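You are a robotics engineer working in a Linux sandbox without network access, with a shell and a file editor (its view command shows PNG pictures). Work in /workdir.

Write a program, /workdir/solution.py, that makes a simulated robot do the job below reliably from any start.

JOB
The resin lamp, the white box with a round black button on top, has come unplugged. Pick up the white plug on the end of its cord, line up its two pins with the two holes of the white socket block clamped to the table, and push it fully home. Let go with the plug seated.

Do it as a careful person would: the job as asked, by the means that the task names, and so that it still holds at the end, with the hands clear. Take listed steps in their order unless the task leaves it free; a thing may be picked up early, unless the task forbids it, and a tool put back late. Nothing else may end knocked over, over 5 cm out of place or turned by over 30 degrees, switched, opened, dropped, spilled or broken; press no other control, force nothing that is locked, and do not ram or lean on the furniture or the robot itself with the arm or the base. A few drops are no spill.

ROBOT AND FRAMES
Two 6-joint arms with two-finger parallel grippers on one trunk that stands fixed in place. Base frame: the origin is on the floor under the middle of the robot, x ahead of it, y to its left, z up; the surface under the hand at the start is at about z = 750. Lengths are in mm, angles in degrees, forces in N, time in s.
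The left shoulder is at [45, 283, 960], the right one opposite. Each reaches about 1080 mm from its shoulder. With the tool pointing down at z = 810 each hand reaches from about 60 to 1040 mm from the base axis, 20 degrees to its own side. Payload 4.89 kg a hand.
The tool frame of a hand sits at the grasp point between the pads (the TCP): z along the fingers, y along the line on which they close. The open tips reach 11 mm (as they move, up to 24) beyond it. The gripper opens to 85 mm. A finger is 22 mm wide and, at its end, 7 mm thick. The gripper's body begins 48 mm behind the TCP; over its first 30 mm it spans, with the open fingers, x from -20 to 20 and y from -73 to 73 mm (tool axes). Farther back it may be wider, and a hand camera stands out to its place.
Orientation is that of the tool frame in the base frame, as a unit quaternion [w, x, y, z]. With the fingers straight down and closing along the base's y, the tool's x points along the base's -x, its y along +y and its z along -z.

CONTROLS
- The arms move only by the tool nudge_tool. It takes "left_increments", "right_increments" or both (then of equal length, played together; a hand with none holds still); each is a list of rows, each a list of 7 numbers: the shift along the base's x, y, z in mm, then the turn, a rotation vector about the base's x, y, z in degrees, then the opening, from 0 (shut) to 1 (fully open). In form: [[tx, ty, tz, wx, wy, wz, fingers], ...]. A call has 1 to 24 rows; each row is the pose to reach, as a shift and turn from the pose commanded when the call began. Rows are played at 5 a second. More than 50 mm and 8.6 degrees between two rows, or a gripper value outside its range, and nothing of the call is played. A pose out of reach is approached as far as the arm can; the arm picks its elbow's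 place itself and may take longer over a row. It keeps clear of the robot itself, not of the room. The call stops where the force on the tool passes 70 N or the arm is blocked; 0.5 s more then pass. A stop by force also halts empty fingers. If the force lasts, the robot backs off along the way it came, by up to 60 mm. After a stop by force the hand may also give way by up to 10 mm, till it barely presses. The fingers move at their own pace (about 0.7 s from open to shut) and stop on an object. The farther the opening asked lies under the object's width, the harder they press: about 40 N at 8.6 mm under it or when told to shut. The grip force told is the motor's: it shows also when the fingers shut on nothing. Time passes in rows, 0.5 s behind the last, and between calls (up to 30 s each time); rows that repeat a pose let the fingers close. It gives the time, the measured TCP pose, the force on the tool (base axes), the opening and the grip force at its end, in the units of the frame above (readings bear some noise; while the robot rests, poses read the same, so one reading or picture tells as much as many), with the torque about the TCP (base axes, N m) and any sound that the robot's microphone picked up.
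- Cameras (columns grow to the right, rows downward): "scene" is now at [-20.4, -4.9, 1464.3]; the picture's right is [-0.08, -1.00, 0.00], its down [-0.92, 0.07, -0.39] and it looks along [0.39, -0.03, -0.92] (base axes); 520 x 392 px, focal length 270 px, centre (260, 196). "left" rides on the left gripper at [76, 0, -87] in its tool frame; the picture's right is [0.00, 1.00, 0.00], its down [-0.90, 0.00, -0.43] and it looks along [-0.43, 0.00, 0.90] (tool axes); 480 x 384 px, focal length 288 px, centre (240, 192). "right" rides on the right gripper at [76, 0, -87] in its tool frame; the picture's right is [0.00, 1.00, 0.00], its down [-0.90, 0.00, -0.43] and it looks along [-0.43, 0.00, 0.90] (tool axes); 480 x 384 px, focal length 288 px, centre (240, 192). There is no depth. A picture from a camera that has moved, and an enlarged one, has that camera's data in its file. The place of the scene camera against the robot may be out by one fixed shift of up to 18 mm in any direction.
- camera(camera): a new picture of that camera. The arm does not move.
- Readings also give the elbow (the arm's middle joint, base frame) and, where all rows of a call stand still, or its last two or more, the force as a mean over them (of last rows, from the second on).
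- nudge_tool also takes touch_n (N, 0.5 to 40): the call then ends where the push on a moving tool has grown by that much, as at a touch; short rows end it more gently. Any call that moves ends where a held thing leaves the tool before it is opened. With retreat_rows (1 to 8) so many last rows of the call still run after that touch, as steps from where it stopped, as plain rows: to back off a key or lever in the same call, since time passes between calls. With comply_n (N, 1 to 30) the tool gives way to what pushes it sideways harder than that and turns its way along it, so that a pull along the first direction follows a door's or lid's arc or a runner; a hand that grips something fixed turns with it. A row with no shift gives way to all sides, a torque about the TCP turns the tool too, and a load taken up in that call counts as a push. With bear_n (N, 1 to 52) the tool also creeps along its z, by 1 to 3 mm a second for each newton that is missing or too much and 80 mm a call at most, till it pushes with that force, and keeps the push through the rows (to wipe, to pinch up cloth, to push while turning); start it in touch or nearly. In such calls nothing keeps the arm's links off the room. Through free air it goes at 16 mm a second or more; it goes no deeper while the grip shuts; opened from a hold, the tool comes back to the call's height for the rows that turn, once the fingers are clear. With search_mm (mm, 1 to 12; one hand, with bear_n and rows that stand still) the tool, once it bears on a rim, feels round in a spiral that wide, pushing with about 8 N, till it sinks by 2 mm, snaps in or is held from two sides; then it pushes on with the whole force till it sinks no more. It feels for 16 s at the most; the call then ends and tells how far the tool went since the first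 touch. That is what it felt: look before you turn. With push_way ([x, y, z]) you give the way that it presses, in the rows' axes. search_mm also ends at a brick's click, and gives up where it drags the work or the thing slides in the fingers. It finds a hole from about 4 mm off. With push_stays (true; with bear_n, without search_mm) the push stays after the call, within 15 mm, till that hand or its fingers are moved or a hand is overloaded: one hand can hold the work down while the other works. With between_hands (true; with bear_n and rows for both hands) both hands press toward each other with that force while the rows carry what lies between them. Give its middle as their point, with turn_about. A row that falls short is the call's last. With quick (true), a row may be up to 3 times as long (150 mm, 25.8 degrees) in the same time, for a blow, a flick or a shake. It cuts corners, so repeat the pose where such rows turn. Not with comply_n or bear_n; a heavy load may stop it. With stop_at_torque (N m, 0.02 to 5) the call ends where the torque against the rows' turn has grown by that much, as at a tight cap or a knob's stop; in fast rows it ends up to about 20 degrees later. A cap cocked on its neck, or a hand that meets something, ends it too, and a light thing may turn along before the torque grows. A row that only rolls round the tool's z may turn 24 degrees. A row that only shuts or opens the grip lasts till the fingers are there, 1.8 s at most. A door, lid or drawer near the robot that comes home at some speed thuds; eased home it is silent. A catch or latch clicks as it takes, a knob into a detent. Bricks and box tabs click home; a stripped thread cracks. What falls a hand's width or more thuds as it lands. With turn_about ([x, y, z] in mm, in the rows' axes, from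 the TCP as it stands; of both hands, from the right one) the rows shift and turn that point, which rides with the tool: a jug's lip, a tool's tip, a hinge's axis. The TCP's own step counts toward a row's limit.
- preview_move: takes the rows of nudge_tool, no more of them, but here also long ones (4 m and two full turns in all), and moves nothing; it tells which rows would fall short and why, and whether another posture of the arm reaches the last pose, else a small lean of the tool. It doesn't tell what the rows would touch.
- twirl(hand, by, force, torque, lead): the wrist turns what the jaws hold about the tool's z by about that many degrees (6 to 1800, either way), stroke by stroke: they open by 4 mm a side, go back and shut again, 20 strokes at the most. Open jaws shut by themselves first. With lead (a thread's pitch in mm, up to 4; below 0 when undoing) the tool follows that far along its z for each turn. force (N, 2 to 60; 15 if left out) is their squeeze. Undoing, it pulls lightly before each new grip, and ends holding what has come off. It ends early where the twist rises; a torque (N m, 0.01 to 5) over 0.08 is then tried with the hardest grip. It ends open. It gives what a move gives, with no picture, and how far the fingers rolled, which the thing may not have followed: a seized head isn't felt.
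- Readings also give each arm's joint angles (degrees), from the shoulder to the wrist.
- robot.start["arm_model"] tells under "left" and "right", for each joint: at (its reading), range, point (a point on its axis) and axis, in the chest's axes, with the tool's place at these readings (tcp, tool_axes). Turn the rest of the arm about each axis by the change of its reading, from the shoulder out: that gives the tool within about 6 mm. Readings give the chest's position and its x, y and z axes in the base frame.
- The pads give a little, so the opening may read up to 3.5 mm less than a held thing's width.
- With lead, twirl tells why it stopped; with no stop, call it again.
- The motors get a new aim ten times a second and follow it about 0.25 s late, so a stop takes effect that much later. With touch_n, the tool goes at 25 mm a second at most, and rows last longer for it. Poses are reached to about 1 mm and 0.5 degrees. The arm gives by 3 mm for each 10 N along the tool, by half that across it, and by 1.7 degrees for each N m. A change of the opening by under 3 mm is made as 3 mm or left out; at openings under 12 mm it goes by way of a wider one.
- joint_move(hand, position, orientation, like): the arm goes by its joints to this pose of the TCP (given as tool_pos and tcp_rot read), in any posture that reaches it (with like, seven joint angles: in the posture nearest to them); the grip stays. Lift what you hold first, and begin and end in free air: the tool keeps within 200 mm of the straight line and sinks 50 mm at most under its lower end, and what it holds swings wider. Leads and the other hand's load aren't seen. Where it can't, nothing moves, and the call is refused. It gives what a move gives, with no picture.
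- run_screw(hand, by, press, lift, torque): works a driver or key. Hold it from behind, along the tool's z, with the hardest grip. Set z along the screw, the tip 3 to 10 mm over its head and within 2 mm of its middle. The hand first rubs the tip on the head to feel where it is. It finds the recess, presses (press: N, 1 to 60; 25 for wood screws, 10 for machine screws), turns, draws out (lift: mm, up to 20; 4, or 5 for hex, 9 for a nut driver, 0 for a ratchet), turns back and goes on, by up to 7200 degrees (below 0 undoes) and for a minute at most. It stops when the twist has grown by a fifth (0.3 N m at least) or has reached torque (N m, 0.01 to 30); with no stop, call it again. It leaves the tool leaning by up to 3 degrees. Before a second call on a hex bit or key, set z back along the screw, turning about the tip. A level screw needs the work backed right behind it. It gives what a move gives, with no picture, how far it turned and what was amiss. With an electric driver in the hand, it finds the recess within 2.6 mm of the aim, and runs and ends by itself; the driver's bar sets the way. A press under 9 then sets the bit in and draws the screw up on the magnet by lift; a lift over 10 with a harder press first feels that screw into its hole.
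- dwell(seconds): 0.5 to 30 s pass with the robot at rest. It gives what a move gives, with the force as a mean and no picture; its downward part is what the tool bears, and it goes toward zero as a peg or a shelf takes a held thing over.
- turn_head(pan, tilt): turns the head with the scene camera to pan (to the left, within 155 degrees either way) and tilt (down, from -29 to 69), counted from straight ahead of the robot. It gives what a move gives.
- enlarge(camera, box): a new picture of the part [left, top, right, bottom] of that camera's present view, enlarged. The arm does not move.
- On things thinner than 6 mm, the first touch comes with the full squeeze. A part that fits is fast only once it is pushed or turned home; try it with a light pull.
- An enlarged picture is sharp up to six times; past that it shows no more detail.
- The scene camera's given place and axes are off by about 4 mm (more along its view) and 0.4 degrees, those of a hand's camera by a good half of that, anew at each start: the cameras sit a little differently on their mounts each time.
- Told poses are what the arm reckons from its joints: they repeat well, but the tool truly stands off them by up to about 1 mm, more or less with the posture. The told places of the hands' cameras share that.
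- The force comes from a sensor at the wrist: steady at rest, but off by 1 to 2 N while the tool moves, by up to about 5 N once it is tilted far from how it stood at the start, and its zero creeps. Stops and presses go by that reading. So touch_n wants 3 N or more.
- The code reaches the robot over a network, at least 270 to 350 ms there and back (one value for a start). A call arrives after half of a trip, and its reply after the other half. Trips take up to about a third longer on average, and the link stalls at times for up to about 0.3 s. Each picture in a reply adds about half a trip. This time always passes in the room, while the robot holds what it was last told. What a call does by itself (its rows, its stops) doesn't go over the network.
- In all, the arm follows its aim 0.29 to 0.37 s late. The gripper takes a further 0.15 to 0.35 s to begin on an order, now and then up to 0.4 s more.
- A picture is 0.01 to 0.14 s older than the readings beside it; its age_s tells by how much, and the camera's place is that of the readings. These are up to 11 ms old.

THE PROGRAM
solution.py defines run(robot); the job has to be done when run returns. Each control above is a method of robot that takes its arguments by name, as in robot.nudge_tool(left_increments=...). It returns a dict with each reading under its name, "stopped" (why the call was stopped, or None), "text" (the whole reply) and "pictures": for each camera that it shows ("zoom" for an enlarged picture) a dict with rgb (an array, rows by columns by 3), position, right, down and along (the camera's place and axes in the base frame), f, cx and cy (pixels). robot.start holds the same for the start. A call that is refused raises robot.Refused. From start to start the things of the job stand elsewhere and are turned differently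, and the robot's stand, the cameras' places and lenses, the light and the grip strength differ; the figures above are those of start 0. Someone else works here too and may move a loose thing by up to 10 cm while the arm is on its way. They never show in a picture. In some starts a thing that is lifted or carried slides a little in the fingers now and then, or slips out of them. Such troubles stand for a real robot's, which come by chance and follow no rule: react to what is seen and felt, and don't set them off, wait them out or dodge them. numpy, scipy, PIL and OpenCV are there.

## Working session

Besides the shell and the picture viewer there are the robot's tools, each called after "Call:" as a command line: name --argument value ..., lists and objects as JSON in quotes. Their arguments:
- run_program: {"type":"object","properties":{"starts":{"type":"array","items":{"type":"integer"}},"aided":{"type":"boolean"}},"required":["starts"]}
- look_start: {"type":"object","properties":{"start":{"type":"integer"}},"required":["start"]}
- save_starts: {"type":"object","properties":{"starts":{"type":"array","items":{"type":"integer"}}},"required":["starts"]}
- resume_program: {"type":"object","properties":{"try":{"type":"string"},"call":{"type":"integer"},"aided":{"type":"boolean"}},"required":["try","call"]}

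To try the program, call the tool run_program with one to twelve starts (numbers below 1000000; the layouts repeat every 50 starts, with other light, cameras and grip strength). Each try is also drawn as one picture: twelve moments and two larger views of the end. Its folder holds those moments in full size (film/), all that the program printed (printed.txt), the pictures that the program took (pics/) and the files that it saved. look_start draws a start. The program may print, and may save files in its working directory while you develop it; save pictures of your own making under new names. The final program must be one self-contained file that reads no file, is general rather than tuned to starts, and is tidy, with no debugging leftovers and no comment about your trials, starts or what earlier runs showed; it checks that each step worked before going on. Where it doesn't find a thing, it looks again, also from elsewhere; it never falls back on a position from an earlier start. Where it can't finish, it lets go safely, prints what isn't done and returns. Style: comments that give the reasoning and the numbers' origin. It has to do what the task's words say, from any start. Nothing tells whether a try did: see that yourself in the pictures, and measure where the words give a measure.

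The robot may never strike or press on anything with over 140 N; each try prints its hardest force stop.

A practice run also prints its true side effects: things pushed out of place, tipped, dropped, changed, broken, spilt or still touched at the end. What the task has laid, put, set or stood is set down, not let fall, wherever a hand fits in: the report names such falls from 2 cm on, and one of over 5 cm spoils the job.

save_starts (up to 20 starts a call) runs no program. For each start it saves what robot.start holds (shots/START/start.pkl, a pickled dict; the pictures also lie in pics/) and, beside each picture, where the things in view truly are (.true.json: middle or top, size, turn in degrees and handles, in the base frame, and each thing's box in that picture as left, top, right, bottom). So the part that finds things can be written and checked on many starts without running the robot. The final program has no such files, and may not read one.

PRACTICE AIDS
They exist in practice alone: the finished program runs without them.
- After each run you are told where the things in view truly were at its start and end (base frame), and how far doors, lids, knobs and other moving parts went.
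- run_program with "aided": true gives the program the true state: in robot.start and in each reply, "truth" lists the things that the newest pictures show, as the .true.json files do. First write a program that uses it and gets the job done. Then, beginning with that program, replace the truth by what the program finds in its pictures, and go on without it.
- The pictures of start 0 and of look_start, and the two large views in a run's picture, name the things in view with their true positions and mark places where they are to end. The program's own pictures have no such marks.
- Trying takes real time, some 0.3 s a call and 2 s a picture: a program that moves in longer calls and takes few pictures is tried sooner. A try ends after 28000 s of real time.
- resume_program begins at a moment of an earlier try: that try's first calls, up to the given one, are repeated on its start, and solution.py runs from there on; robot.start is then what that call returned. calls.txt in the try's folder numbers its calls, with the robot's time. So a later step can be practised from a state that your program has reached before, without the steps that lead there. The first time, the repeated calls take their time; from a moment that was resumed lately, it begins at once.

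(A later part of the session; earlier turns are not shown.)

```bash
cd /workdir && ls && cat build.sh && wc -l src/*.py && cat src/h_plan.py
```

```text
__pycache__
br.sh
build.sh
dev
devlib.py
e1.py
e2.py
e3.py
e4.py
e5.py
mont.py
mt.py
pics
runs
shots
solution.py
solution_final_026.py
src
src_v011
src_v016
src_v021
src_v026
start0
surv
tab.py
tr.sh
v1.py
#!/bin/sh
# ./build.sh        -> final program;  ./build.sh dev/trace.py -> with the development trace
cd /workdir && python - src/*.py "$@" <<'PY'
import sys
open('solution.py','w').write('\n\n\n'.join(open(f).read().strip('\n') for f in sys.argv[1:])+'\n')
PY
python -m py_compile solution.py && wc -l solution.py
  124 src/a_head.py
  195 src/b_view.py
   85 src/c_socket.py
  171 src/d_plug.py
   62 src/e_cord.py
   77 src/f_room.py
  112 src/g_hand.py
  200 src/h_plan.py
  351 src/i_job.py
 1377 total


# ---------------------------------------------------------------- choosing a grasp

# Costs only rank the options. A millimetre off the middle of the plug costs about 1, a cord
# that doubles back 70, and setting the plug down to take it anew 150, as does a likely touch.

# tool: the tool's pose in the plug's frame; width: of what the pads hold; opening: on the way in.
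Grasp = namedtuple("Grasp", "tool width opening cost")
# pick: the tool's pose; goal: where the plug is to go; seat: whether that is the socket.
Plan = namedtuple("Plan", "grasp pick goal seat")

HOVER = 4.0              # the pins' tips over the face before they go in
EASY_DEPTH = 12.0        # so far the pins go in with a light push
MOST_LEAN = 42.0         # beyond this the knuckles come lower than the finger tips


def holds():
    """Ways to hold the body: the width held, the point between the tips, the turn from upright, the cost."""
    # Across the two flat sides.
    for shift, pitch, depth in grid((0, -7, 7), np.arange(-180, 180, 10), (6, 1)):
        axes = turn(pitch * X) @ turn(90 * Z)
        cost = abs(shift) + 0.2 * min(abs(pitch), 60) + 3 * (6 - depth)
        yield 2 * BODY[0], shift * Y - depth * axes[:, 2], axes, cost
    # Across front and back, 1 mm clear of the sleeve: for a plug that lies on its side or close to something.
    for side, tilt in grid((1, -1), np.arange(-30, 211, 15)):
        axes = turn(side * tilt * Y)
        depth = 8 - tilt / 3 * (0 < tilt < 45)       # keeps the pad's corner over the body's underside
        beside = side * np.sign(90 - tilt) * (SLEEVE_RADIUS + 12) * axes[:, 0] - depth * axes[:, 2]
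        over = (SLEEVE_RADIUS + 1) * axes[:, 2]
        tips = CORD_END * Z + (over if abs(tilt - 90) <= 45 else beside)
        yield 2 * BODY[1], tips, axes, 8 + 0.3 * min(abs(tilt), 60)


def grasps():
    """Each hold with the hand either way round, and opened amply or barely."""
    for (width, tips, axes, cost), spin, (room, more) in itertools.product(
            holds(), (0, 180), ((22, 0), (14, 4), (8, 12))):
        tool = Pose(tips + tip_reach(width) * axes[:, 2], axes @ turn(spin * Z) @ DOWN)
        yield Grasp(tool, width, width + room, cost + more)


def plug_over(socket, cord_side, gap):
    """The plug lined up with the holes, its cord toward cord_side * x, its body this far over the face."""
    return socket @ Pose((BODY[2] + gap) * Z, turn(90 * cord_side * Z))


def lean_of(pose):
    return np.degrees(np.arccos(np.clip(-pose.R[2, 2], -1, 1)))


class Planner:
    """Chooses how to take the plug and which way round to put it in."""

    def __init__(self, hand, socket, plug, plug_views, socket_views):
        self.hand, self.socket, self.plug = hand, socket, plug
        self.cord = cord = follow_cord(plug_views + socket_views, socket, plug)
        self.room = Room(plug_views, socket, plug, cord)
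        # The whole cord is 310 mm long. The block may pin it down, which leaves a third of it free.
        cut_short = len(cord) * CORD_STEP < 220
        self.caught = (np.linalg.norm(plug.p - socket.p) < 200
                       and (cut_short or runs_under_block(plug_views + socket_views, socket)))
        self.loose = not (self.caught or cut_short)      # free, and seen all the way to the lamp
        # How far the cord leaves the plug to the left of the straight way to its other end.
        bearings = np.degrees(np.unwrap(np.arctan2(*(cord - plug.p).T[1::-1])))
        self.bulge = bearings[0] - bearings[-1]
        self.spot = self.free_spot()
        self.out_of_reach = []

    def turning_cost(self, pick, place, goal):
        """A free cord is to leave the plug within a right angle of the way to the lamp.

        With more it has to double back: it then tugs at the lamp and may get under
        the plug. Beyond a half turn it is wound into a loop.
        """
        spin = self.hand.angles(place)[2] - self.hand.angles(pick)[2]
        swing = wrap(heading(self.cord[-1] - goal.p) - heading(self.cord[-1] - self.plug.p))
        wound = abs(self.bulge + spin - swing)
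        return 0.02 * abs(spin) + 70 * (wound > 90) + 150 * (wound > 180) if self.loose else 0.1 * abs(spin)

    def crowding_cost(self, grasp, tool):
        """Grows as the hand, coming in along its fingers, nears things; infinite where it meets table or block."""
        open_ = hand_points(grasp.opening)
        points = np.concatenate([hand_points(grasp.width), open_, open_ - 20 * Z, open_ - 40 * Z])
        gap = clearance(self.socket, tool(points)).min()
        if gap < 2:
            return np.inf
        # Tall things stand close to the camera and are placed less well: the hand's upper part gets 6 mm more.
        near = self.room.clearance(tool(points)) - 6 * (points[:, 2] < -55)
        touching = (near < 3).sum()
        return 3 * max(7 - gap, 0) + 4 * max(12 - near.min(), 0) + 150 * (touching > 0) + 8 * np.sqrt(touching)

    def handling_cost(self, plan):
        """For what is in the hand's way where it takes the plug and, if on the table, where it leaves it."""
        cord = plan.pick.inverse()(self.cord[2:])
        on_cord = sum((box_distance(cord, *box) < CORD_RADIUS).sum() for box in finger_boxes(plan.grasp.opening))
        leaving = 0 if plan.seat else self.crowding_cost(plan.grasp, plan.goal @ plan.grasp.tool)
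        return 8 * on_cord + self.crowding_cost(plan.grasp, plan.pick) + leaving

    def seating_options(self, grasp, pick):
        """The ways round that the plug can go into the socket from this grasp, each with its cost."""
        for cord_side in (1, -1) if self.loose else (1,):
            goal = plug_over(self.socket, cord_side, PIN_LENGTH - EASY_DEPTH)
            place = goal @ grasp.tool
            # A hand that leans by over 30 degrees pushes poorly, and one that leans by over
            # 15 to the right comes between the plug and the other hand's camera.
            if lean_of(place) < 31 and place.R[1, 2] < 0.27 and self.hand.can_spin_to(place):
                yield 0.5 * lean_of(place) + self.turning_cost(pick, place, goal), goal, True

    def free_spot(self):
        """A place on the table near the plug, with room round it and within a caught cord's reach."""
        line = np.arange(-100, 101, 10)
        spots = self.plug.p * (X + Y) + grid(line, line, (self.socket.p[2] - FACE_HEIGHT + 5,))
        local = self.socket.inverse()(spots)
        # The block sits at the table's edge: behind its middle there is no table.
        room = np.min([box_distance(local, *SOCKET_BOXES[1]), self.room.clearance(spots), local[:, 0]], 0)
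        stretch = np.maximum(np.linalg.norm(local[:, :2] - [45, 0], axis=1) - 65, 0) * self.caught
        return spots[np.argmax(np.minimum(room, 60) - stretch - 0.2 * np.linalg.norm(spots - self.plug.p, axis=1))]

    def righting_options(self, grasp, pick):
        """The plug set down at the free spot, as upright as this grasp allows and with a free cord unwound."""
        righting = uprighting(self.plug.R[:, 2])
        spin = np.clip(-self.bulge, -120, 120) if self.loose else 0
        if abs(self.hand.angles(pick)[2] + spin - self.hand.facing(self.spot)) > WRIST_RANGE - 20:
            return
        for share in np.linspace(1, 0.2, 9):
            axes = turn(spin * Z) @ turn(share * righting) @ self.plug.R
            goal = Pose(self.spot - (PLUG_POINTS @ axes[2]).min() * Z, axes)
            if lean_of(goal @ grasp.tool) < MOST_LEAN:
                yield 150 + (1 - share) * np.linalg.norm(righting), goal, False

    def plan(self, failed):
        """The cheapest plan whose pick is unlike the tool poses that failed before."""
        options = []
        for grasp in grasps():
            pick = self.plug @ grasp.tool
            if lean_of(pick) < MOST_LEAN and self.hand.can_spin_to(pick):
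                cost = grasp.cost + 0.3 * lean_of(pick) + sum(
                    40 * (distance < 15 and angle < 15) for distance, angle in map(pick.gap, failed))
                options += [(cost + more, Plan(grasp, pick, goal, seat)) for more, goal, seat in
                            (*self.seating_options(grasp, pick), *self.righting_options(grasp, pick))]
        # Best first: the dearer checks are made only on an option that still leads the queue.
        queue = [(cost, number, False, plan) for number, (cost, plan) in enumerate(options)]
        heapq.heapify(queue)
        while queue and queue[0][0] < np.inf:
            cost, number, priced, plan = heapq.heappop(queue)
            place = plan.goal @ plan.grasp.tool
            if not priced:
                heapq.heappush(queue, (cost + self.handling_cost(plan), number, True, plan))
            elif (clearance(self.socket, place(hand_points(plan.grasp.opening))).min() > 1
                  and self.in_reach(plan.pick.moved(-5 * Z)) and self.in_reach(place.moved(-12 * Z))):
                return plan
        raise Trouble("there is no room for the hand round the plug")

    def in_reach(self, tool):
        """Ask the robot, unless a pose much like this one was out of its reach."""
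        if any(distance < 30 and angle < 6 for distance, angle in map(tool.gap, self.out_of_reach)):
            return False
        if not self.hand.can_reach(tool):
            self.out_of_reach.append(tool)
            return False
        return True

    def sweeps_clear(self, start, end, held):
        """Whether the held plug and the hand pass the table and the block between two poses of the plug."""
        points = np.concatenate([held(PLUG_POINTS), hand_points(self.hand.width)])
        tools = self.hand.line(start @ held.inverse(), end @ held.inverse(), held(CORD_END), 6)
        # What is closer than 3 mm to begin with must just not come closer still.
        least = np.minimum(clearance(self.socket, (start @ held.inverse())(points)) - 0.5, 3)
        return all((clearance(self.socket, tool(points)) > least).all() for tool in tools)

    def route(self, held, hover, higher):
        """The plug's poses on its way to the holes. The cord must not get tight or lie over the face."""
        plug = self.hand.pose @ held

        def level_with(pose, other):
            return pose.moved((other(PLUG_POINTS)[:, 2].min() - pose(PLUG_POINTS)[:, 2].min()) * Z)

        if not self.caught:
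            # Turn the plug in the air beside the block, where the cord can swing round, then come in with
            # the cord trailing. Stay high enough to lift it off the block and to pass over what is on the way.
            behind = -hover.R[:, 1]
            to_lamp = unit((self.cord[-1] - hover.p) * (X + Y))
            aside = 90 * behind if behind @ self.socket.R[:, 0] > 0 else 30 * to_lamp
            tops = self.room.tops
            in_way = KDTree(np.linspace(plug.p, hover.p + aside, 30)[:, :2]).query(tops[:, :2])[0] < 40
            height = np.clip(tops[in_way, 2].max(initial=0) + 10 - self.socket.p[2], 35, 65)
            stage = hover.moved(aside + (height + higher) * Z)
            return level_with(plug, stage), stage, hover.moved(6 * Z)
        # Little cord is free. So stay low, and keep the cord's end over the place where it comes out.
        stage = hover.moved(26 * self.socket.R[:, 0] + 2 * Z)
        line = np.arange(-48, 49, 8)
        tools = [self.hand.pose] + self.hand.line(self.hand.pose, stage @ held.inverse())
        lifted = [level_with(tool @ held, stage) for tool in tools[:len(tools) // 2:2]]
        ways = [pose.moved((stage(CORD_END) - pose(CORD_END)) * (X + Y) + shift)
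                for pose in lifted for shift in grid(line, line, (0,))]
        # The stiff cord runs straight on for a little way from the sleeve.
        ways.sort(key=lambda way: np.linalg.norm(way(CORD_END - 12 * Y) - stage(CORD_END) * (X + Y) - TABLE_Z * Z))
        clear = (way for way in ways if self.sweeps_clear(plug, way, held) and self.sweeps_clear(way, stage, held))
        return next(clear, lifted[0]), stage
```

```bash
cd /workdir && cat src/i_job.py
```

```text
# ---------------------------------------------------------------- the job

SURVEY_HEIGHT = 205.0    # of the TCP over the table: the tips pass well over the clay roller, 135 mm high
TOUCH = 6.0              # a moving tool's force reading is off by up to 2 N, a tilted one's by up to 5
HOME_PUSH = 40.0         # a push fit takes up to 30 N; the rest is for friction and the reading's error
HOME_GAP = 1.2           # the side view tells the gap under the plug to about half of this
ATTEMPTS = 12            # setting the plug down to take it anew uses up one as well


class Job:
    def __init__(self, robot):
        self.robot = robot
        self.hand, self.observer = Hand(robot, "left"), Hand(robot, "right")
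        self.socket, self.socket_views = None, []
        self.held = None                 # the plug's pose in the tool frame, while it is held
        self.watching = False            # whether the right hand is at its post beside the socket
        self.last_seen = []              # the plug's last known place, once there is one
        self.spot = None                 # where the plug can be set down
        self.stuck = False               # whether it is in the holes but won't go home
        self.failed = []                 # tool poses at which a pick went wrong

    # ------------------------------------------------------------ getting about

    def rise(self, hand, height=SURVEY_HEIGHT):
        if hand.pose.p[2] < TABLE_Z + height - 5:
            hand.move(hand.pose.moved((TABLE_Z + height - hand.pose.p[2]) * Z))

    def travel(self, hand, target):
        """To a pose by way of the free air over the bench."""
        self.rise(hand)
        above = target.moved(max(TABLE_Z + SURVEY_HEIGHT - target.p[2], 0) * Z)
        return hand.move(above) and (above.p[2] == target.p[2] or hand.move(target, step=15, touch_n=TOUCH))

    def park_observer(self):
        """Out to the right, clear of the left arm and of the head's view."""
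        if self.watching:
            self.rise(self.observer, 280)
        self.watching = False
        self.observer.move(Pose(self.observer.shoulder + [360, -320, 120], DOWN))

    def post_observer(self):
        """Put the right camera 330 mm beside the socket and 22 degrees up: it sees under the plug from there."""
        if not self.watching:
            along = turn(-22 * X) @ Y
            camera = Pose(self.socket.p + 20 * Z - 330 * along, np.stack([-X, np.cross(X, along), along], 1))
            self.watching = True
            if not self.travel(self.observer, camera @ self.observer.camera.inverse()):
                raise Trouble("the right hand did not get to where it sees the socket")

    def circle_round(self, point, reach, step):
        """Wide and close pictures of a point from four sides: the camera sits 76 mm off the tool's axis."""
        hand = self.hand
        way = 1 if hand.angles(hand.pose)[2] < hand.facing(point) else -1
        wide, close = [], []
        for spin in range(-135, 136, step):
            axes = tool_axes((hand.facing(point) + way * spin) * Z)
            self.travel(hand, Pose(np.append(point[:2], TABLE_Z + SURVEY_HEIGHT), axes))
            wide.append(hand.wide_view())
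            if spin % 90:
                close.append(hand.close_view(point, reach))
        return wide, close

    # ------------------------------------------------------------ finding things

    def measure_socket(self, guess):
        """Fit the socket and the left camera's mount together; whether that worked."""
        wide, close = self.circle_round(guess, 60, 90)
        faces = [face for face in (find_face(view, guess, 35) for view in close) if face]
        if not faces:
            return False
        # The camera's error turns with the hand, so the views err to all sides of the true place.
        face = Pose(np.median([face.p for face in faces], 0), faces[0].R)
        # The socket is level. Its height and the camera's cannot be told apart, so the table's settles it.
        socket, support = fit_mount(close, short_end_forward(face, wide), [5, 5, 0.8, 0.01, 0.01, 5])
        if support < GOOD_SUPPORT:
            self.hand.view.mount[:] = 0
            return False
        self.socket, self.socket_views = socket, wide
        return True

    def find_socket(self):
        """Look for it from the head; failing that, with the head turned and the left arm out of the way."""
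        for head in (None, (0, 60), (30, 60), (-30, 60), (0, 45)):
            if head:
                self.robot.turn_head(pan=head[0], tilt=head[1])
                self.travel(self.hand, Pose(self.hand.shoulder + [430, 200, 120], DOWN))
            scene = View(self.robot.camera(camera="scene")["pictures"]["scene"], np.zeros(6))
            for guess in socket_candidates(scene)[:3]:
                face = find_face(enlarged(self.robot, "scene", scene, guess, 90), guess, 50)
                if face and self.measure_socket(face.p):
                    return
        raise Trouble("the socket was not found")

    def likeliest_place(self, overview, rejected):
        """Look closely at each place where the plug may be; the one that looks most like it, or None."""
        line = np.arange(-30, 31, 2.5)
        # On the white block the plug makes no white lump of its own.
        on_block = self.socket(grid((-35, 15), (-22, 22), (20,)))
        best, best_support = None, 0.65
        for guess in (*self.last_seen, *plug_candidates(overview, self.socket), *on_block):
            if (np.abs(overview.project(guess) - overview.centre) < overview.size / 2 - 15).all():
                body, support = find_body([self.hand.close_view(guess, 60)], guess + grid(line, line, (-10, 10)))
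                if support > SURE_SUPPORT:
                    return body.p
                if support > best_support and all(np.linalg.norm(body.p - place) > 40 for place in rejected):
                    best, best_support = body.p, support
        return best

    def find_plug(self):
        """The plug's pose and the wide pictures of its surroundings."""
        hand = self.hand
        rejected = []
        # The lean turns the camera downward. The fingers hide the far side, so it stands well forward.
        lookouts = self.socket([(280, -60, 0), (120, -60, 0), (330, -200, 0), (200, 120, 0), (280, -60, 0)])
        for spot in (*(place + 120 * X for place in self.last_seen), *lookouts):
            self.travel(hand, Pose(np.append(spot[:2], TABLE_Z + 340), tool_axes(25 * Y)))
            overview = hand.wide_view()
            guess = self.likeliest_place(overview, rejected)
            if guess is not None:
                wide, close = self.circle_round(guess, 55, 45)
                plug, support = find_plug(close, guess, self.socket.p[2] - FACE_HEIGHT)
                if support > GOOD_SUPPORT:
                    self.last_seen = [plug.p]
                    return plug, wide + [overview]
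                rejected.append(guess)
        raise Trouble("the plug was not found")

    def socket_pair(self, plug):
        """Close pictures of a plug at the socket from both hands, each camera set true on the ring and the holes."""
        own, side = self.hand.close_view(plug.p - 5 * Z, 44), self.observer.close_view(self.socket.p + 22 * Z, 48)
        fingers = self.hand.pose, finger_boxes(self.hand.width)
        # The left camera's mount is known; what is left is the arm's own error of up to a millimetre.
        own.mount = own.mount.copy()
        fit(socket_outlines, self.socket, [own.hide(*fingers).hide(plug, [(-BODY, BODY)])], (2, 1.2, 0.8),
            FIXED, [0.7, 0.7, 0.7, 0.05, 0.05, 0.05])
        own.unhidden[:] = 1
        fit_mount([side.hide(*fingers)], self.socket, FIXED)
        return [own, side]

    def check_grip(self, grasp):
        """Measure anew how the plug sits in the fingers: it may slide, or turn between the pads."""
        hand = self.hand
        if hand.width < grasp.width - 6:     # the pads' give accounts for 3.5 mm at most
            self.held = None
            raise Trouble("the plug slipped out of the fingers")
        expected = hand.pose @ self.held
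        views = self.socket_pair(expected) if self.watching else [hand.close_view(expected.p - 3 * Z, 40)]
        plug, support = find_held_plug(views, expected, hand.pose.R)
        if support < 0.5:
            raise Trouble("the plug does not sit in the fingers as it should")
        self.held, self.last_seen = hand.pose.inverse() @ plug, [plug.p]

    # ------------------------------------------------------------ handling the plug

    def pick_up(self, plug, plan):
        """Come down along the fingers from 60 mm off, and close them on the plug."""
        hand, grasp = self.hand, plan.grasp
        hand.opening = grasp.opening
        if not self.travel(hand, plan.pick.moved(-60 * plan.pick.R[:, 2])):
            self.failed.append(plan.pick)
            raise Trouble("the hand did not get over the plug")
        # Someone may have moved the plug meanwhile.
        view = hand.close_view(plug.p, 45).hide(hand.pose, finger_boxes(hand.width))
        seen, support = fit(plug_outlines, plug, [view], (3, 2, 1.2, 0.8), [1.5, 1.5, 0.5, 1, 1, 2])
        if support < POOR_SUPPORT or seen.gap(plug)[0] > 4:
            raise Trouble("the plug is no longer where it was")
        if not hand.move(seen @ grasp.tool, step=10, touch_n=TOUCH):
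            self.failed.append(plan.pick)
            raise Trouble("the hand met something on the way to the plug")
        hand.grip(0)
        if not -5 < hand.width - grasp.width < 7:    # with the cord between pad and plug it would be wider
            self.failed.append(plan.pick)
            raise Trouble("the fingers did not close on the plug")
        self.held = hand.pose.inverse() @ seen
        self.check_grip(grasp)

    def bring(self, plug, grasp, most=10.0):
        """Move the held plug to a pose, its cord's end in a straight line, and check the grip."""
        target = plug @ self.held.inverse()
        # To follow such a turn the hand would have to lie down, with its wrist among the things on the bench.
        if lean_of(target) > MOST_LEAN + 5:
            raise Trouble("the plug has turned too far in the fingers")
        arrived = self.hand.move(target, pivot=self.held(CORD_END), step=15, touch_n=most)
        if self.hand.blocked:
            raise Trouble("the arm met something")
        self.check_grip(grasp)
        return arrived

    def carry(self, plan, planner):
        """Bring the plug near the holes. Where it is held back, measure the grip and go on from there."""
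        hover = plan.goal.moved((EASY_DEPTH + HOVER) * Z)
        # A free cord may drag the lamp along; a caught one is stiff, and takes a firmer pull to bend.
        for number, force in enumerate((14, 14, 20, 20) if planner.caught else (7, 7, 7, 10)):
            if all(self.bring(pose, plan.grasp, force) for pose in planner.route(self.held, hover, 15 * number)):
                break
        else:
            raise Trouble("the cord or something else held the plug back")
        self.post_observer()
        self.check_grip(plan.grasp)

    def line_up(self, plan):
        """Move the pins over the holes till both cameras agree that they are there."""
        hover = plan.goal.moved((EASY_DEPTH + HOVER) * Z)
        for _ in range(5):
            self.bring(hover, plan.grasp, 14)
            plug = self.hand.pose @ self.held
            # The holes are 0.5 mm wider in radius than the pins, whose tips taper by another 1.2 mm.
            if np.linalg.norm((plug(PIN_MIDDLE) - hover(PIN_MIDDLE))[:2]) < 0.8 and plug.gap(hover)[1] < 2:
                return

    def gap_under(self, plug):
        """How far the plug's body is from the face; infinite unless its pins are in the holes."""
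        tips, middle = self.socket.inverse()(plug([PIN_MIDDLE, -BODY[2] * Z]))
        return middle[2] if tips[2] < -2.5 and np.linalg.norm(tips[:2]) < 8 else np.inf

    def push(self, force, **options):
        self.hand.play([self.hand.pose] * 8, bear_n=force, push_way=[0, 0, -1], **options)

    def insert(self, plan):
        """Feel the pins into the holes, and push as far as this grasp allows."""
        hand = self.hand
        for _ in range(3):
            self.line_up(plan)
            hand.move(hand.pose.moved(-(HOVER + EASY_DEPTH) * Z), step=2, touch_n=7)
            if self.gap_under(hand.pose @ self.held) == np.inf:
                self.push(15, search_mm=4)
            self.check_grip(plan.grasp)
            if self.gap_under(hand.pose @ self.held) < np.inf:
                return self.push(HOME_PUSH)
            hand.move(hand.pose.moved(HOVER * Z))
        raise Trouble("the pins did not go into the holes")

    def let_go(self, opening):
        """Open the fingers and draw them back along their length."""
        hand = self.hand
        hand.grip(opening)
        self.held = None
        hand.move(hand.pose.moved(-45 * hand.pose.R[:, 2]), step=15)

    def set_down(self):
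        """Take the held plug to the free spot, lower it till it stands on something, and let go."""
        hand = self.hand
        points = hand.pose(self.held(PLUG_POINTS))
        across = (self.spot - points.mean(0)) * (X + Y)
        if np.linalg.norm(across) > 15:
            lifted = hand.pose.moved(max(self.socket.p[2] + 8 - points[:, 2].min(), 0) * Z)
            if hand.move(lifted, step=15, touch_n=20):
                hand.move(lifted.moved(across), step=15, touch_n=10)
        # A taut cord going slack feels like a touch too, so go on till the plug is down or is borne up.
        for _ in range(6):
            points = hand.pose(self.held(PLUG_POINTS))
            if clearance(self.socket, points).min() < 1.5 or hand.force[2] > 7:
                break
            drop = points[:, 2].min() - (self.socket.p[2] - FACE_HEIGHT)
            if not hand.move(hand.pose.moved(-(drop + 2) * Z), step=5, touch_n=5) and hand.blocked:
                break
        self.let_go(hand.width + 16)

    def seen_gap(self, goal):
        """Look from the side at the plug in the socket, with the left hand off it."""
        self.post_observer()
        views = [view.hide(self.hand.pose, finger_boxes(self.hand.width)) for view in self.socket_pair(goal)]
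        plug, support = best_of(fit(plug_outlines, goal.moved(gap * Z), views, (3, 2, 1.2, 0.8), [1, 1, 3, 3, 3, 2])
                                for gap in np.arange(0, PIN_LENGTH, 4))
        return self.gap_under(plug) if support > POOR_SUPPORT else np.inf

    def press_home(self, gap):
        """Push on the plug's back with the shut finger tips."""
        hand = self.hand
        top = self.socket((gap + 2 * BODY[2] + tip_reach(0)) * Z)
        axes = tool_axes((-180 if hand.angles(hand.pose)[2] < -90 else 0) * Z)
        hand.opening = 0
        hand.move(Pose(top + 25 * Z, axes))
        hand.move(Pose(top - 4 * Z, axes), step=3, touch_n=5)
        self.push(HOME_PUSH)
        hand.move(Pose(top + 50 * Z, axes), step=15)
        hand.grip(60)

    def settle(self, plug):
        """With the fingers off the plug, look whether it is home, and press on it if it isn't."""
        for presses in range(3):
            gap = self.seen_gap(plug_over(self.socket, -np.sign(plug.R[:, 1] @ self.socket.R[:, 0]), 0))
            if gap == np.inf:
                raise Trouble("the plug did not stay in the socket")
            if gap < HOME_GAP:
                return
            if presses < 2:
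                self.press_home(gap)
        self.stuck = True
        raise Trouble("the plug did not go fully home")

    def attempt(self):
        """One go from looking for the plug to letting go of it; whether it is then home."""
        plug, views = self.find_plug()
        in_socket = self.gap_under(plug) < np.inf
        if self.stuck or not in_socket:
            planner = Planner(self.hand, self.socket, plug, views, self.socket_views)
            plan, self.spot = planner.plan(self.failed), planner.spot
            self.pick_up(plug, plan)
            self.stuck = False
            if in_socket:                    # draw it straight out first
                self.bring(plug.moved((PIN_LENGTH + HOVER) * Z), plan.grasp, 30)
            if not plan.seat:                # it lies badly: put it down better, and take it anew
                self.bring(plug.moved(25 * Z), plan.grasp)
                self.bring(plan.goal.moved(25 * Z), plan.grasp)
                self.set_down()
                return False
            self.carry(plan, planner)
            self.insert(plan)
            self.let_go(plan.grasp.opening)
            plug = plan.goal
        self.settle(plug)
        return True

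    def back_off(self):
        """Leave the plug standing somewhere, and take both hands away."""
        hand = self.hand
        if self.held is not None:
            self.set_down()
        elif hand.pose.p[2] < TABLE_Z + 130:
            self.let_go(max(hand.opening, hand.width + 12))
        self.rise(hand)
        self.park_observer()

    def do(self):
        self.park_observer()
        self.find_socket()
        for _ in range(ATTEMPTS):
            try:
                if self.attempt():
                    return
            except (Trouble, self.robot.Refused) as trouble:
                print(f"Starting over: {trouble}.")
            self.back_off()
            self.hand.opening = FULL_OPENING
        raise Trouble("all attempts are used up")


def run(robot):
    job = Job(robot)
    try:
        job.do()
        print("The plug is home.")
    except (Trouble, robot.Refused) as trouble:
        print(f"The plug is not home in the socket: {trouble}.")
    try:
        job.back_off()
    except robot.Refused as trouble:
        print(f"The hands are not clear: {trouble}.")
```

```bash
cd /workdir && cat src/g_hand.py src/e_cord.py && cat dev/trace.py br.sh tr.sh && ls runs | tail -50 && ls runs | grep -E "start(12|62|112|25012)$"
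```

```text
# ---------------------------------------------------------------- moving and looking

WRIST_RANGE = 166.0      # the last joint turns 175 degrees either way from the arm's heading; less a margin
FULL_OPENING = 85.0


class Trouble(Exception):
    """A step did not work out; the text says which."""


def tool_axes(angles):
    """The tool's axes from its lean (x and y of a rotation vector) and its spin about the vertical."""
    return turn(angles * (X + Y)) @ turn(angles * Z) @ DOWN


def enlarged(robot, camera, view, point, reach):
    """A close picture of all within reach of a point; view is the camera as it stands."""
    half = np.clip(reach * view.scale(point) / view.size[1], 1 / 12, 0.5) * view.size    # sharp up to six times
    low = np.clip(view.project(point) - half, 0, view.size - 2 * half)
    box = [int(round(edge)) for edge in (*low, *(low + 2 * half))]
    return View(robot.enlarge(camera=camera, box=box)["pictures"]["zoom"], view.mount)


class Hand:
    """One arm with its gripper and its camera."""

    def __init__(self, robot, side):
        self.robot, self.side = robot, side
        self.shoulder = np.array([45.0, 283.0 if side == "left" else -283.0, 960.0])     # from the task sheet
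        self.read(robot.start)
        self.opening = self.width
        self.view = View(robot.start["pictures"][side], np.zeros(6))
        self.camera = self.pose.inverse() @ self.view.told

    def read(self, reply):
        w, x, y, z = reply[self.side + "_tcp_rot"]
        self.pose = Pose(np.array(reply[self.side + "_tool_pos"], float),
                         Rotation.from_quat([x, y, z, w]).as_matrix())
        self.force = np.array(reply[self.side + "_ft_force"], float)
        self.width = reply[self.side + "_gripper_width"]
        self.stopped = reply["stopped"]
        self.blocked = "blocked" in (self.stopped or "")     # the arm itself has met something

    def facing(self, point):
        """The arm's heading when the hand is at a point."""
        return heading(point - self.shoulder)

    def angles(self, pose):
        """The inverse of tool_axes, with the spin counted the way that the wrist can turn."""
        lean = -uprighting(-pose.R[:, 2])
        spin = heading((turn(-lean) @ pose.R @ DOWN)[:, 0])
        return lean + (self.facing(pose.p) + wrap(spin - self.facing(pose.p))) * Z

    def can_spin_to(self, pose):
        return abs(self.angles(pose)[2] - self.facing(pose.p)) < WRIST_RANGE

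    def line(self, start, end, pivot=np.zeros(3), step=40.0):
        """Poses after start up to end, with the tool's point pivot on a straight line."""
        first, last = self.angles(start), self.angles(end)
        way = end(pivot) - start(pivot)
        angle = abs(last[2] - first[2]) + np.linalg.norm(last[:2] - first[:2])
        count = int(max(np.linalg.norm(way) / step, angle / 7.5)) + 1    # a row may take 50 mm and 8.6 degrees
        poses = []
        for share in np.arange(1, count + 1) / count:
            axes = tool_axes(first + share * (last - first))
            poses.append(Pose(start(pivot) + share * way - axes @ pivot, axes))
        return poses

    def rows(self, poses):
        """A call's rows for these poses. They count from the measured pose, so errors don't add up."""
        rows, last = [], np.zeros(3)
        for pose in poses:
            vector = turn_vector(pose.R @ self.pose.R.T)
            # Past half a turn the shortest rotation vector flips over: go on the same way round instead.
            last = min(vector, vector - 360 * unit(vector), key=lambda way: np.linalg.norm(way - last))
            rows.append([*map(float, pose.p - self.pose.p), *map(float, last), min(self.opening / FULL_OPENING, 1.0)])
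        return {self.side + "_increments": rows}

    def play(self, poses, **options):
        self.read(self.robot.nudge_tool(**self.rows(poses), **options))

    def can_reach(self, target):
        """Whether the arm gets to a pose from above: near the trunk it cannot lean every way."""
        before = target.moved(-60 * target.R[:, 2])
        # Every sixth pose of the way makes sure that the wrist is turned the right way round.
        way = self.line(self.pose, before.moved(100 * Z))[::-6][::-1]
        return "short" not in self.robot.preview_move(**self.rows([*way, before, target]))["text"]

    def move(self, target, pivot=np.zeros(3), step=40.0, **options):
        """Go straight to a pose, and tell whether the tool got there."""
        poses = self.line(self.pose, target, pivot, step)
        for first in range(0, len(poses), 21):       # 21 rows turn by less than half a turn
            rows = poses[first:first + 21]
            self.play(rows + rows[-1:], **options)   # the repeated row lets the arm catch up
            distance, angle = self.pose.gap(rows[-1])    # the arm gives by up to 3 mm for 10 N
            if self.stopped or distance > 5 or angle > 3:
                return False
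        return True

    def grip(self, opening):
        self.opening = opening
        self.play([self.pose])

    def wide_view(self):
        picture = self.robot.camera(camera=self.side)["pictures"][self.side]
        return View(picture, self.view.mount).hide(self.pose, finger_boxes(self.width))

    def close_view(self, point, reach):
        self.view.told = self.pose @ self.camera
        return enlarged(self.robot, self.side, self.view, point, reach)


# ---------------------------------------------------------------- the cord

CORD_RADIUS = 3.5                    # measured in close-ups
CORD_STEP = 6.0                      # short enough to follow its tightest bend


def cord_likeness(views, socket, points, ways):
    """From 0 to 1: how well the views show a white line through each point along its way."""
    likeness, looks = [], 0
    for view in views:
        pixels = view.project(points)
        across = unit(view.project(points + ways) - pixels)[:, ::-1] * [1, -1] * view.scale(points)[:, None]
        offsets = CORD_RADIUS * np.array([-1.7, -0.5, 0, 0.5, 1.7])
        white = sample(view.log, pixels[:, None] + offsets[:, None] * across[:, None]).min(2)
        sight = unit(view.camera.p - points)
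        shown = view.shows(pixels, 6) & (clearance(socket, points + grid((12, 24, 36))[:, None] * sight).min(0) > 0)
        likeness.append(shown * np.clip((white[:, 1:4].mean(1) - white[:, ::4].max(1)) / 0.25, 0, 1))
        looks = looks + shown
    # The best view is left out: alone it would agree with every point on its ray.
    return (np.sum(likeness, 0) - np.max(likeness, 0)) / np.maximum(looks - 1, 2)


def follow_cord(views, socket, plug):
    """Points along the cord from the plug on, as far as it shows (a beam search in space)."""
    bends = np.concatenate([np.zeros((1, 3)), circle(0.25, 6), circle(0.55, 12)])
    paths, ways, scores = plug(CORD_END)[None, None], -plug.R[None, :, 1], np.zeros(1)
    best, best_score = paths[0], 0.0
    for _ in range(60):              # 360 mm, more than the cord's length
        side = unit(np.cross(ways, Z + 0.01 * X))
        ways = unit(ways[:, None] + bends[:, :1] * side[:, None]
                    + bends[:, 1:2] * np.cross(ways, side)[:, None]).reshape(-1, 3)
        paths = np.repeat(paths, len(bends), 0)
        ends = paths[:, -1] + CORD_STEP * ways
        # A step pays if a quarter of the views agree; bends and climbs cost a little.
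        scores = ((scores[:, None] - 0.7 * (bends ** 2).sum(1)).ravel() - 0.3 * ways[:, 2] ** 2
                  + cord_likeness(views, socket, ends, ways) - 0.25)
        scores[(clearance(socket, ends) < 0) | (ends[:, 2] > socket.p[2] + 40)] = -np.inf
        # The search must not turn round and run back along the same stretch.
        scores[(np.linalg.norm((paths[:, :-4] - ends[:, None])[..., :2], axis=2) < 10).any(1)] = -np.inf
        order = np.argsort(-scores)
        _, first = np.unique((ends[order] / 2.5).round(), axis=0, return_index=True)
        keep = order[np.sort(first)[:120]]
        paths, ways, scores = np.concatenate([paths, ends[:, None]], 1)[keep], ways[keep], scores[keep]
        if scores[0] > best_score:
            best, best_score = paths[0], scores[0]
        elif scores[0] < best_score - 3:
            break
    return best


def runs_under_block(views, socket):
    """Whether the cord is caught under the block: a white line then meets its foot at a steep angle."""
    wall = box_points(*SOCKET_BOXES[1], 2)
    foot = wall[np.abs(wall[:, 2] + FACE_HEIGHT - CORD_RADIUS) < 1]
    ways = np.concatenate([unit(circle(1, 24) + rise * Z) for rise in (0, 0.3)])
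    foot, ways = np.repeat(foot, len(ways), 0), np.tile(ways, (len(foot), 1))
    steep = box_distance(foot + 20 * ways, *SOCKET_BOXES[1]) > 12
    likeness = [cord_likeness(views, socket, socket(foot + out * ways), ways @ socket.R.T) for out in range(5, 22, 4)]
    # A cord shows all along the line, a chance edge only in part: so the poorest three of five points count.
    return np.sort(likeness, 0)[:3].mean(0)[steep].max() > 0.45


# ================= DEV TRACE (not part of the final program)
import pickle, time
np.set_printoptions(precision=1, suppress=True, linewidth=200)
_log = open('trace.txt', 'w'); _replies = []; _state = {'clock': 0, 'truth': None}
def LOG(*a): print('%6.1f' % _state['clock'], *a, file=_log, flush=True)
def PZ(p): return f"{p.p} hd{heading(p.R[:,0]):.1f} z{(p.R[:2,2]*57.3)}"
class _Robot:
    def __init__(s, r): s.r = r; s.start = r.start; s.Refused = r.Refused; _replies.append(('start', {}, s.strip(r.start)))
    def strip(s, r):
        r = dict(r)
        if 'pictures' in r: r['pictures'] = {k: {**v, 'rgb': cv2.imencode('.png', v['rgb'])[1]} for k, v in r['pictures'].items()}
        return r
    def __getattr__(s, name):
        def call(**kw):
            r = getattr(s.r, name)(**kw); _replies.append((name, kw, s.strip(r))); _state['clock'] = r.get('clock', _state['clock'])
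            if name == 'nudge_tool':
                h = 'left' if 'left_increments' in kw else 'right'
                extra = [l for l in r['text'].split('\n') if not l.startswith(('left_', 'right_', 'chest', 'head', 'clock', 'stopped', 'left joints', 'right joints', 'stops so far'))]
                o = {k: v for k, v in kw.items() if 'incr' not in k}
                if o or r['stopped'] or extra or r[h + '_gripper_force'] > 5:
                    LOG(f'  #{len(_replies)-1}', h[0], len(kw[h + '_increments']), o, r[h + '_tool_pos'], 'F', r[h + '_ft_force'], 'T', r[h + '_wrist_torque'], 'w', r[h + '_gripper_width'], r[h + '_gripper_force'], (r['stopped'] or '')[:90], extra or '')
            return r
        return call
def _wrap(cls, name, after):
    f = getattr(cls, name) if cls else globals()[name]
    def g(*a, **k):
        r = f(*a, **k); after(r, *a); return r
    g.__name__ = name
    setattr(cls, name, g) if cls else globals().__setitem__(name, g)
_wrap(Job, 'measure_socket', lambda r, j, g: LOG('socket', r, j.socket and PZ(j.socket), 'mount', j.hand.view.mount.round(2)))
_wrap(None, 'find_plug', lambda r, v, g, z: LOG('find_plug', g, PZ(r[0]), round(r[1], 2)))
_wrap(None, 'find_body', lambda r, v, c: LOG('look', r[0].p.round(), round(r[1], 2)) if len(v) == 1 else None)
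_wrap(Planner, 'plan', lambda p, s, f: LOG('plan caught', s.caught, len(s.cord) * 6, 'bulge', round(s.bulge), 'w', p.grasp.width, p.grasp.opening, 'cost', p.grasp.cost, round(s.handling_cost(p), 1), 'tips', p.grasp.tool(tip_reach(p.grasp.width) * Z), 'pick', s.hand.angles(p.pick), 'place', s.hand.angles(p.goal @ p.grasp.tool), 'cord', round(heading(-p.goal.R[:, 1])), p.seat))
def _grip(r, j, g):
    r = _state['support']; d = g.tool @ j.held; P = j.hand.pose @ j.held
    LOG('grip', round(r, 2), 'slid', d.p, turn_vector(d.R), 'tips', j.socket.inverse()(P(PIN_MIDDLE)), 'tilt', P.R[:2, 2] * 57.3, 'hd', round(heading(P.R[:, 0]), 1), 'side' if j.watching else '')
_wrap(None, 'find_held_plug', lambda r, *a: _state.update(support=r[1]))
_wrap(Job, 'check_grip', _grip)
_wrap(Hand, 'can_reach', lambda r, h, t: None if r else LOG('  PRINT out of reach', t.p, h.angles(t)))
_wrap(Job, 'seen_gap', lambda r, *a: LOG('seen_gap', round(r, 2)))
_wrap(Hand, 'move', lambda r, h, t, *a: None if r else LOG('  move fell short', h.side, np.array(h.pose.gap(t))))
_fit = fit
def fit(o, pose, views, reaches, *a):
    r = _fit(o, pose, views, reaches, *a)
    if len(views) == 1 and o in (plug_outlines, socket_outlines) and len(reaches) > 3: LOG('  fit', o.__name__, round(r[1], 2), r[0].p - pose.p, views[0].mount if o is socket_outlines else '')
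    return r
_run = run
def print(*a, **k):
    import builtins
    if 'file' not in k: LOG('PRINT', *a)
    builtins.print(*a, **k)
def run(robot):
    try: _run(_Robot(robot))
    finally:
        LOG('cpu', round(time.process_time())); pickle.dump(_replies, open('replies.pkl', 'wb'))
#!/bin/sh
# ./br.sh run [lines] [from-pattern]: brief trace of all tries of a run
for d in runs/$1_start*; do echo "== $d"; sed -n "/${3:-.}/,\$p" $d/trace.txt | awk '/ look /{s=s" "$NF; next} {if(s)print "   looks"s; s=""; print}' | grep "looks\|find_plug\|plan \|stopped in\|heard\|seen_gap\|PRINT\|grip 0\.[0-6]" | sed -e 's/stopped in row \([0-9]*\) (left hand): /STOP\1 /; s/the force on the tool changed.*/touch/; s/, / /g; s/  */ /g; s/ T \[[^]]*\]//; s/find_plug \[[^]]*\]/found/; s/.push_way.: \[0 0 -1\]//' | head -${2:-16} | cut -c1-170; done
#!/bin/sh
# ./tr.sh run_folder [from] [to]: compact trace
grep -v "fit socket\|fell short" runs/$1/trace.txt | sed -e 's/stopped in row \([0-9]*\) (left hand): /STOP\1 /; s/the force on the tool changed.*/touch/; s/, / /g; s/  */ /g' | sed -n "${2:-1},${3:-60}p" | cut -c1-200
026_start30
026_start31
026_start32
026_start33
026_start34
026_start35
026_start36
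026_start37
026_start38
026_start39
027_start40
027_start41
027_start42
027_start43
027_start44
027_start45
027_start46
027_start47
027_start48
027_start49
028_start138
028_start146
028_start34
028_start40
028_start42
028_start90
029_start1030
029_start10949
029_start11027
029_start12128
029_start2131
029_start3235
029_start4339
029_start5441
029_start6543
029_start7644
029_start8747
029_start9848
030_start20001
030_start21003
030_start22005
030_start23008
030_start24009
030_start25012
030_start26014
030_start27015
030_start28017
030_start29019
030_start30020
030_start31023
015_start12
016_start62
030_start25012
```

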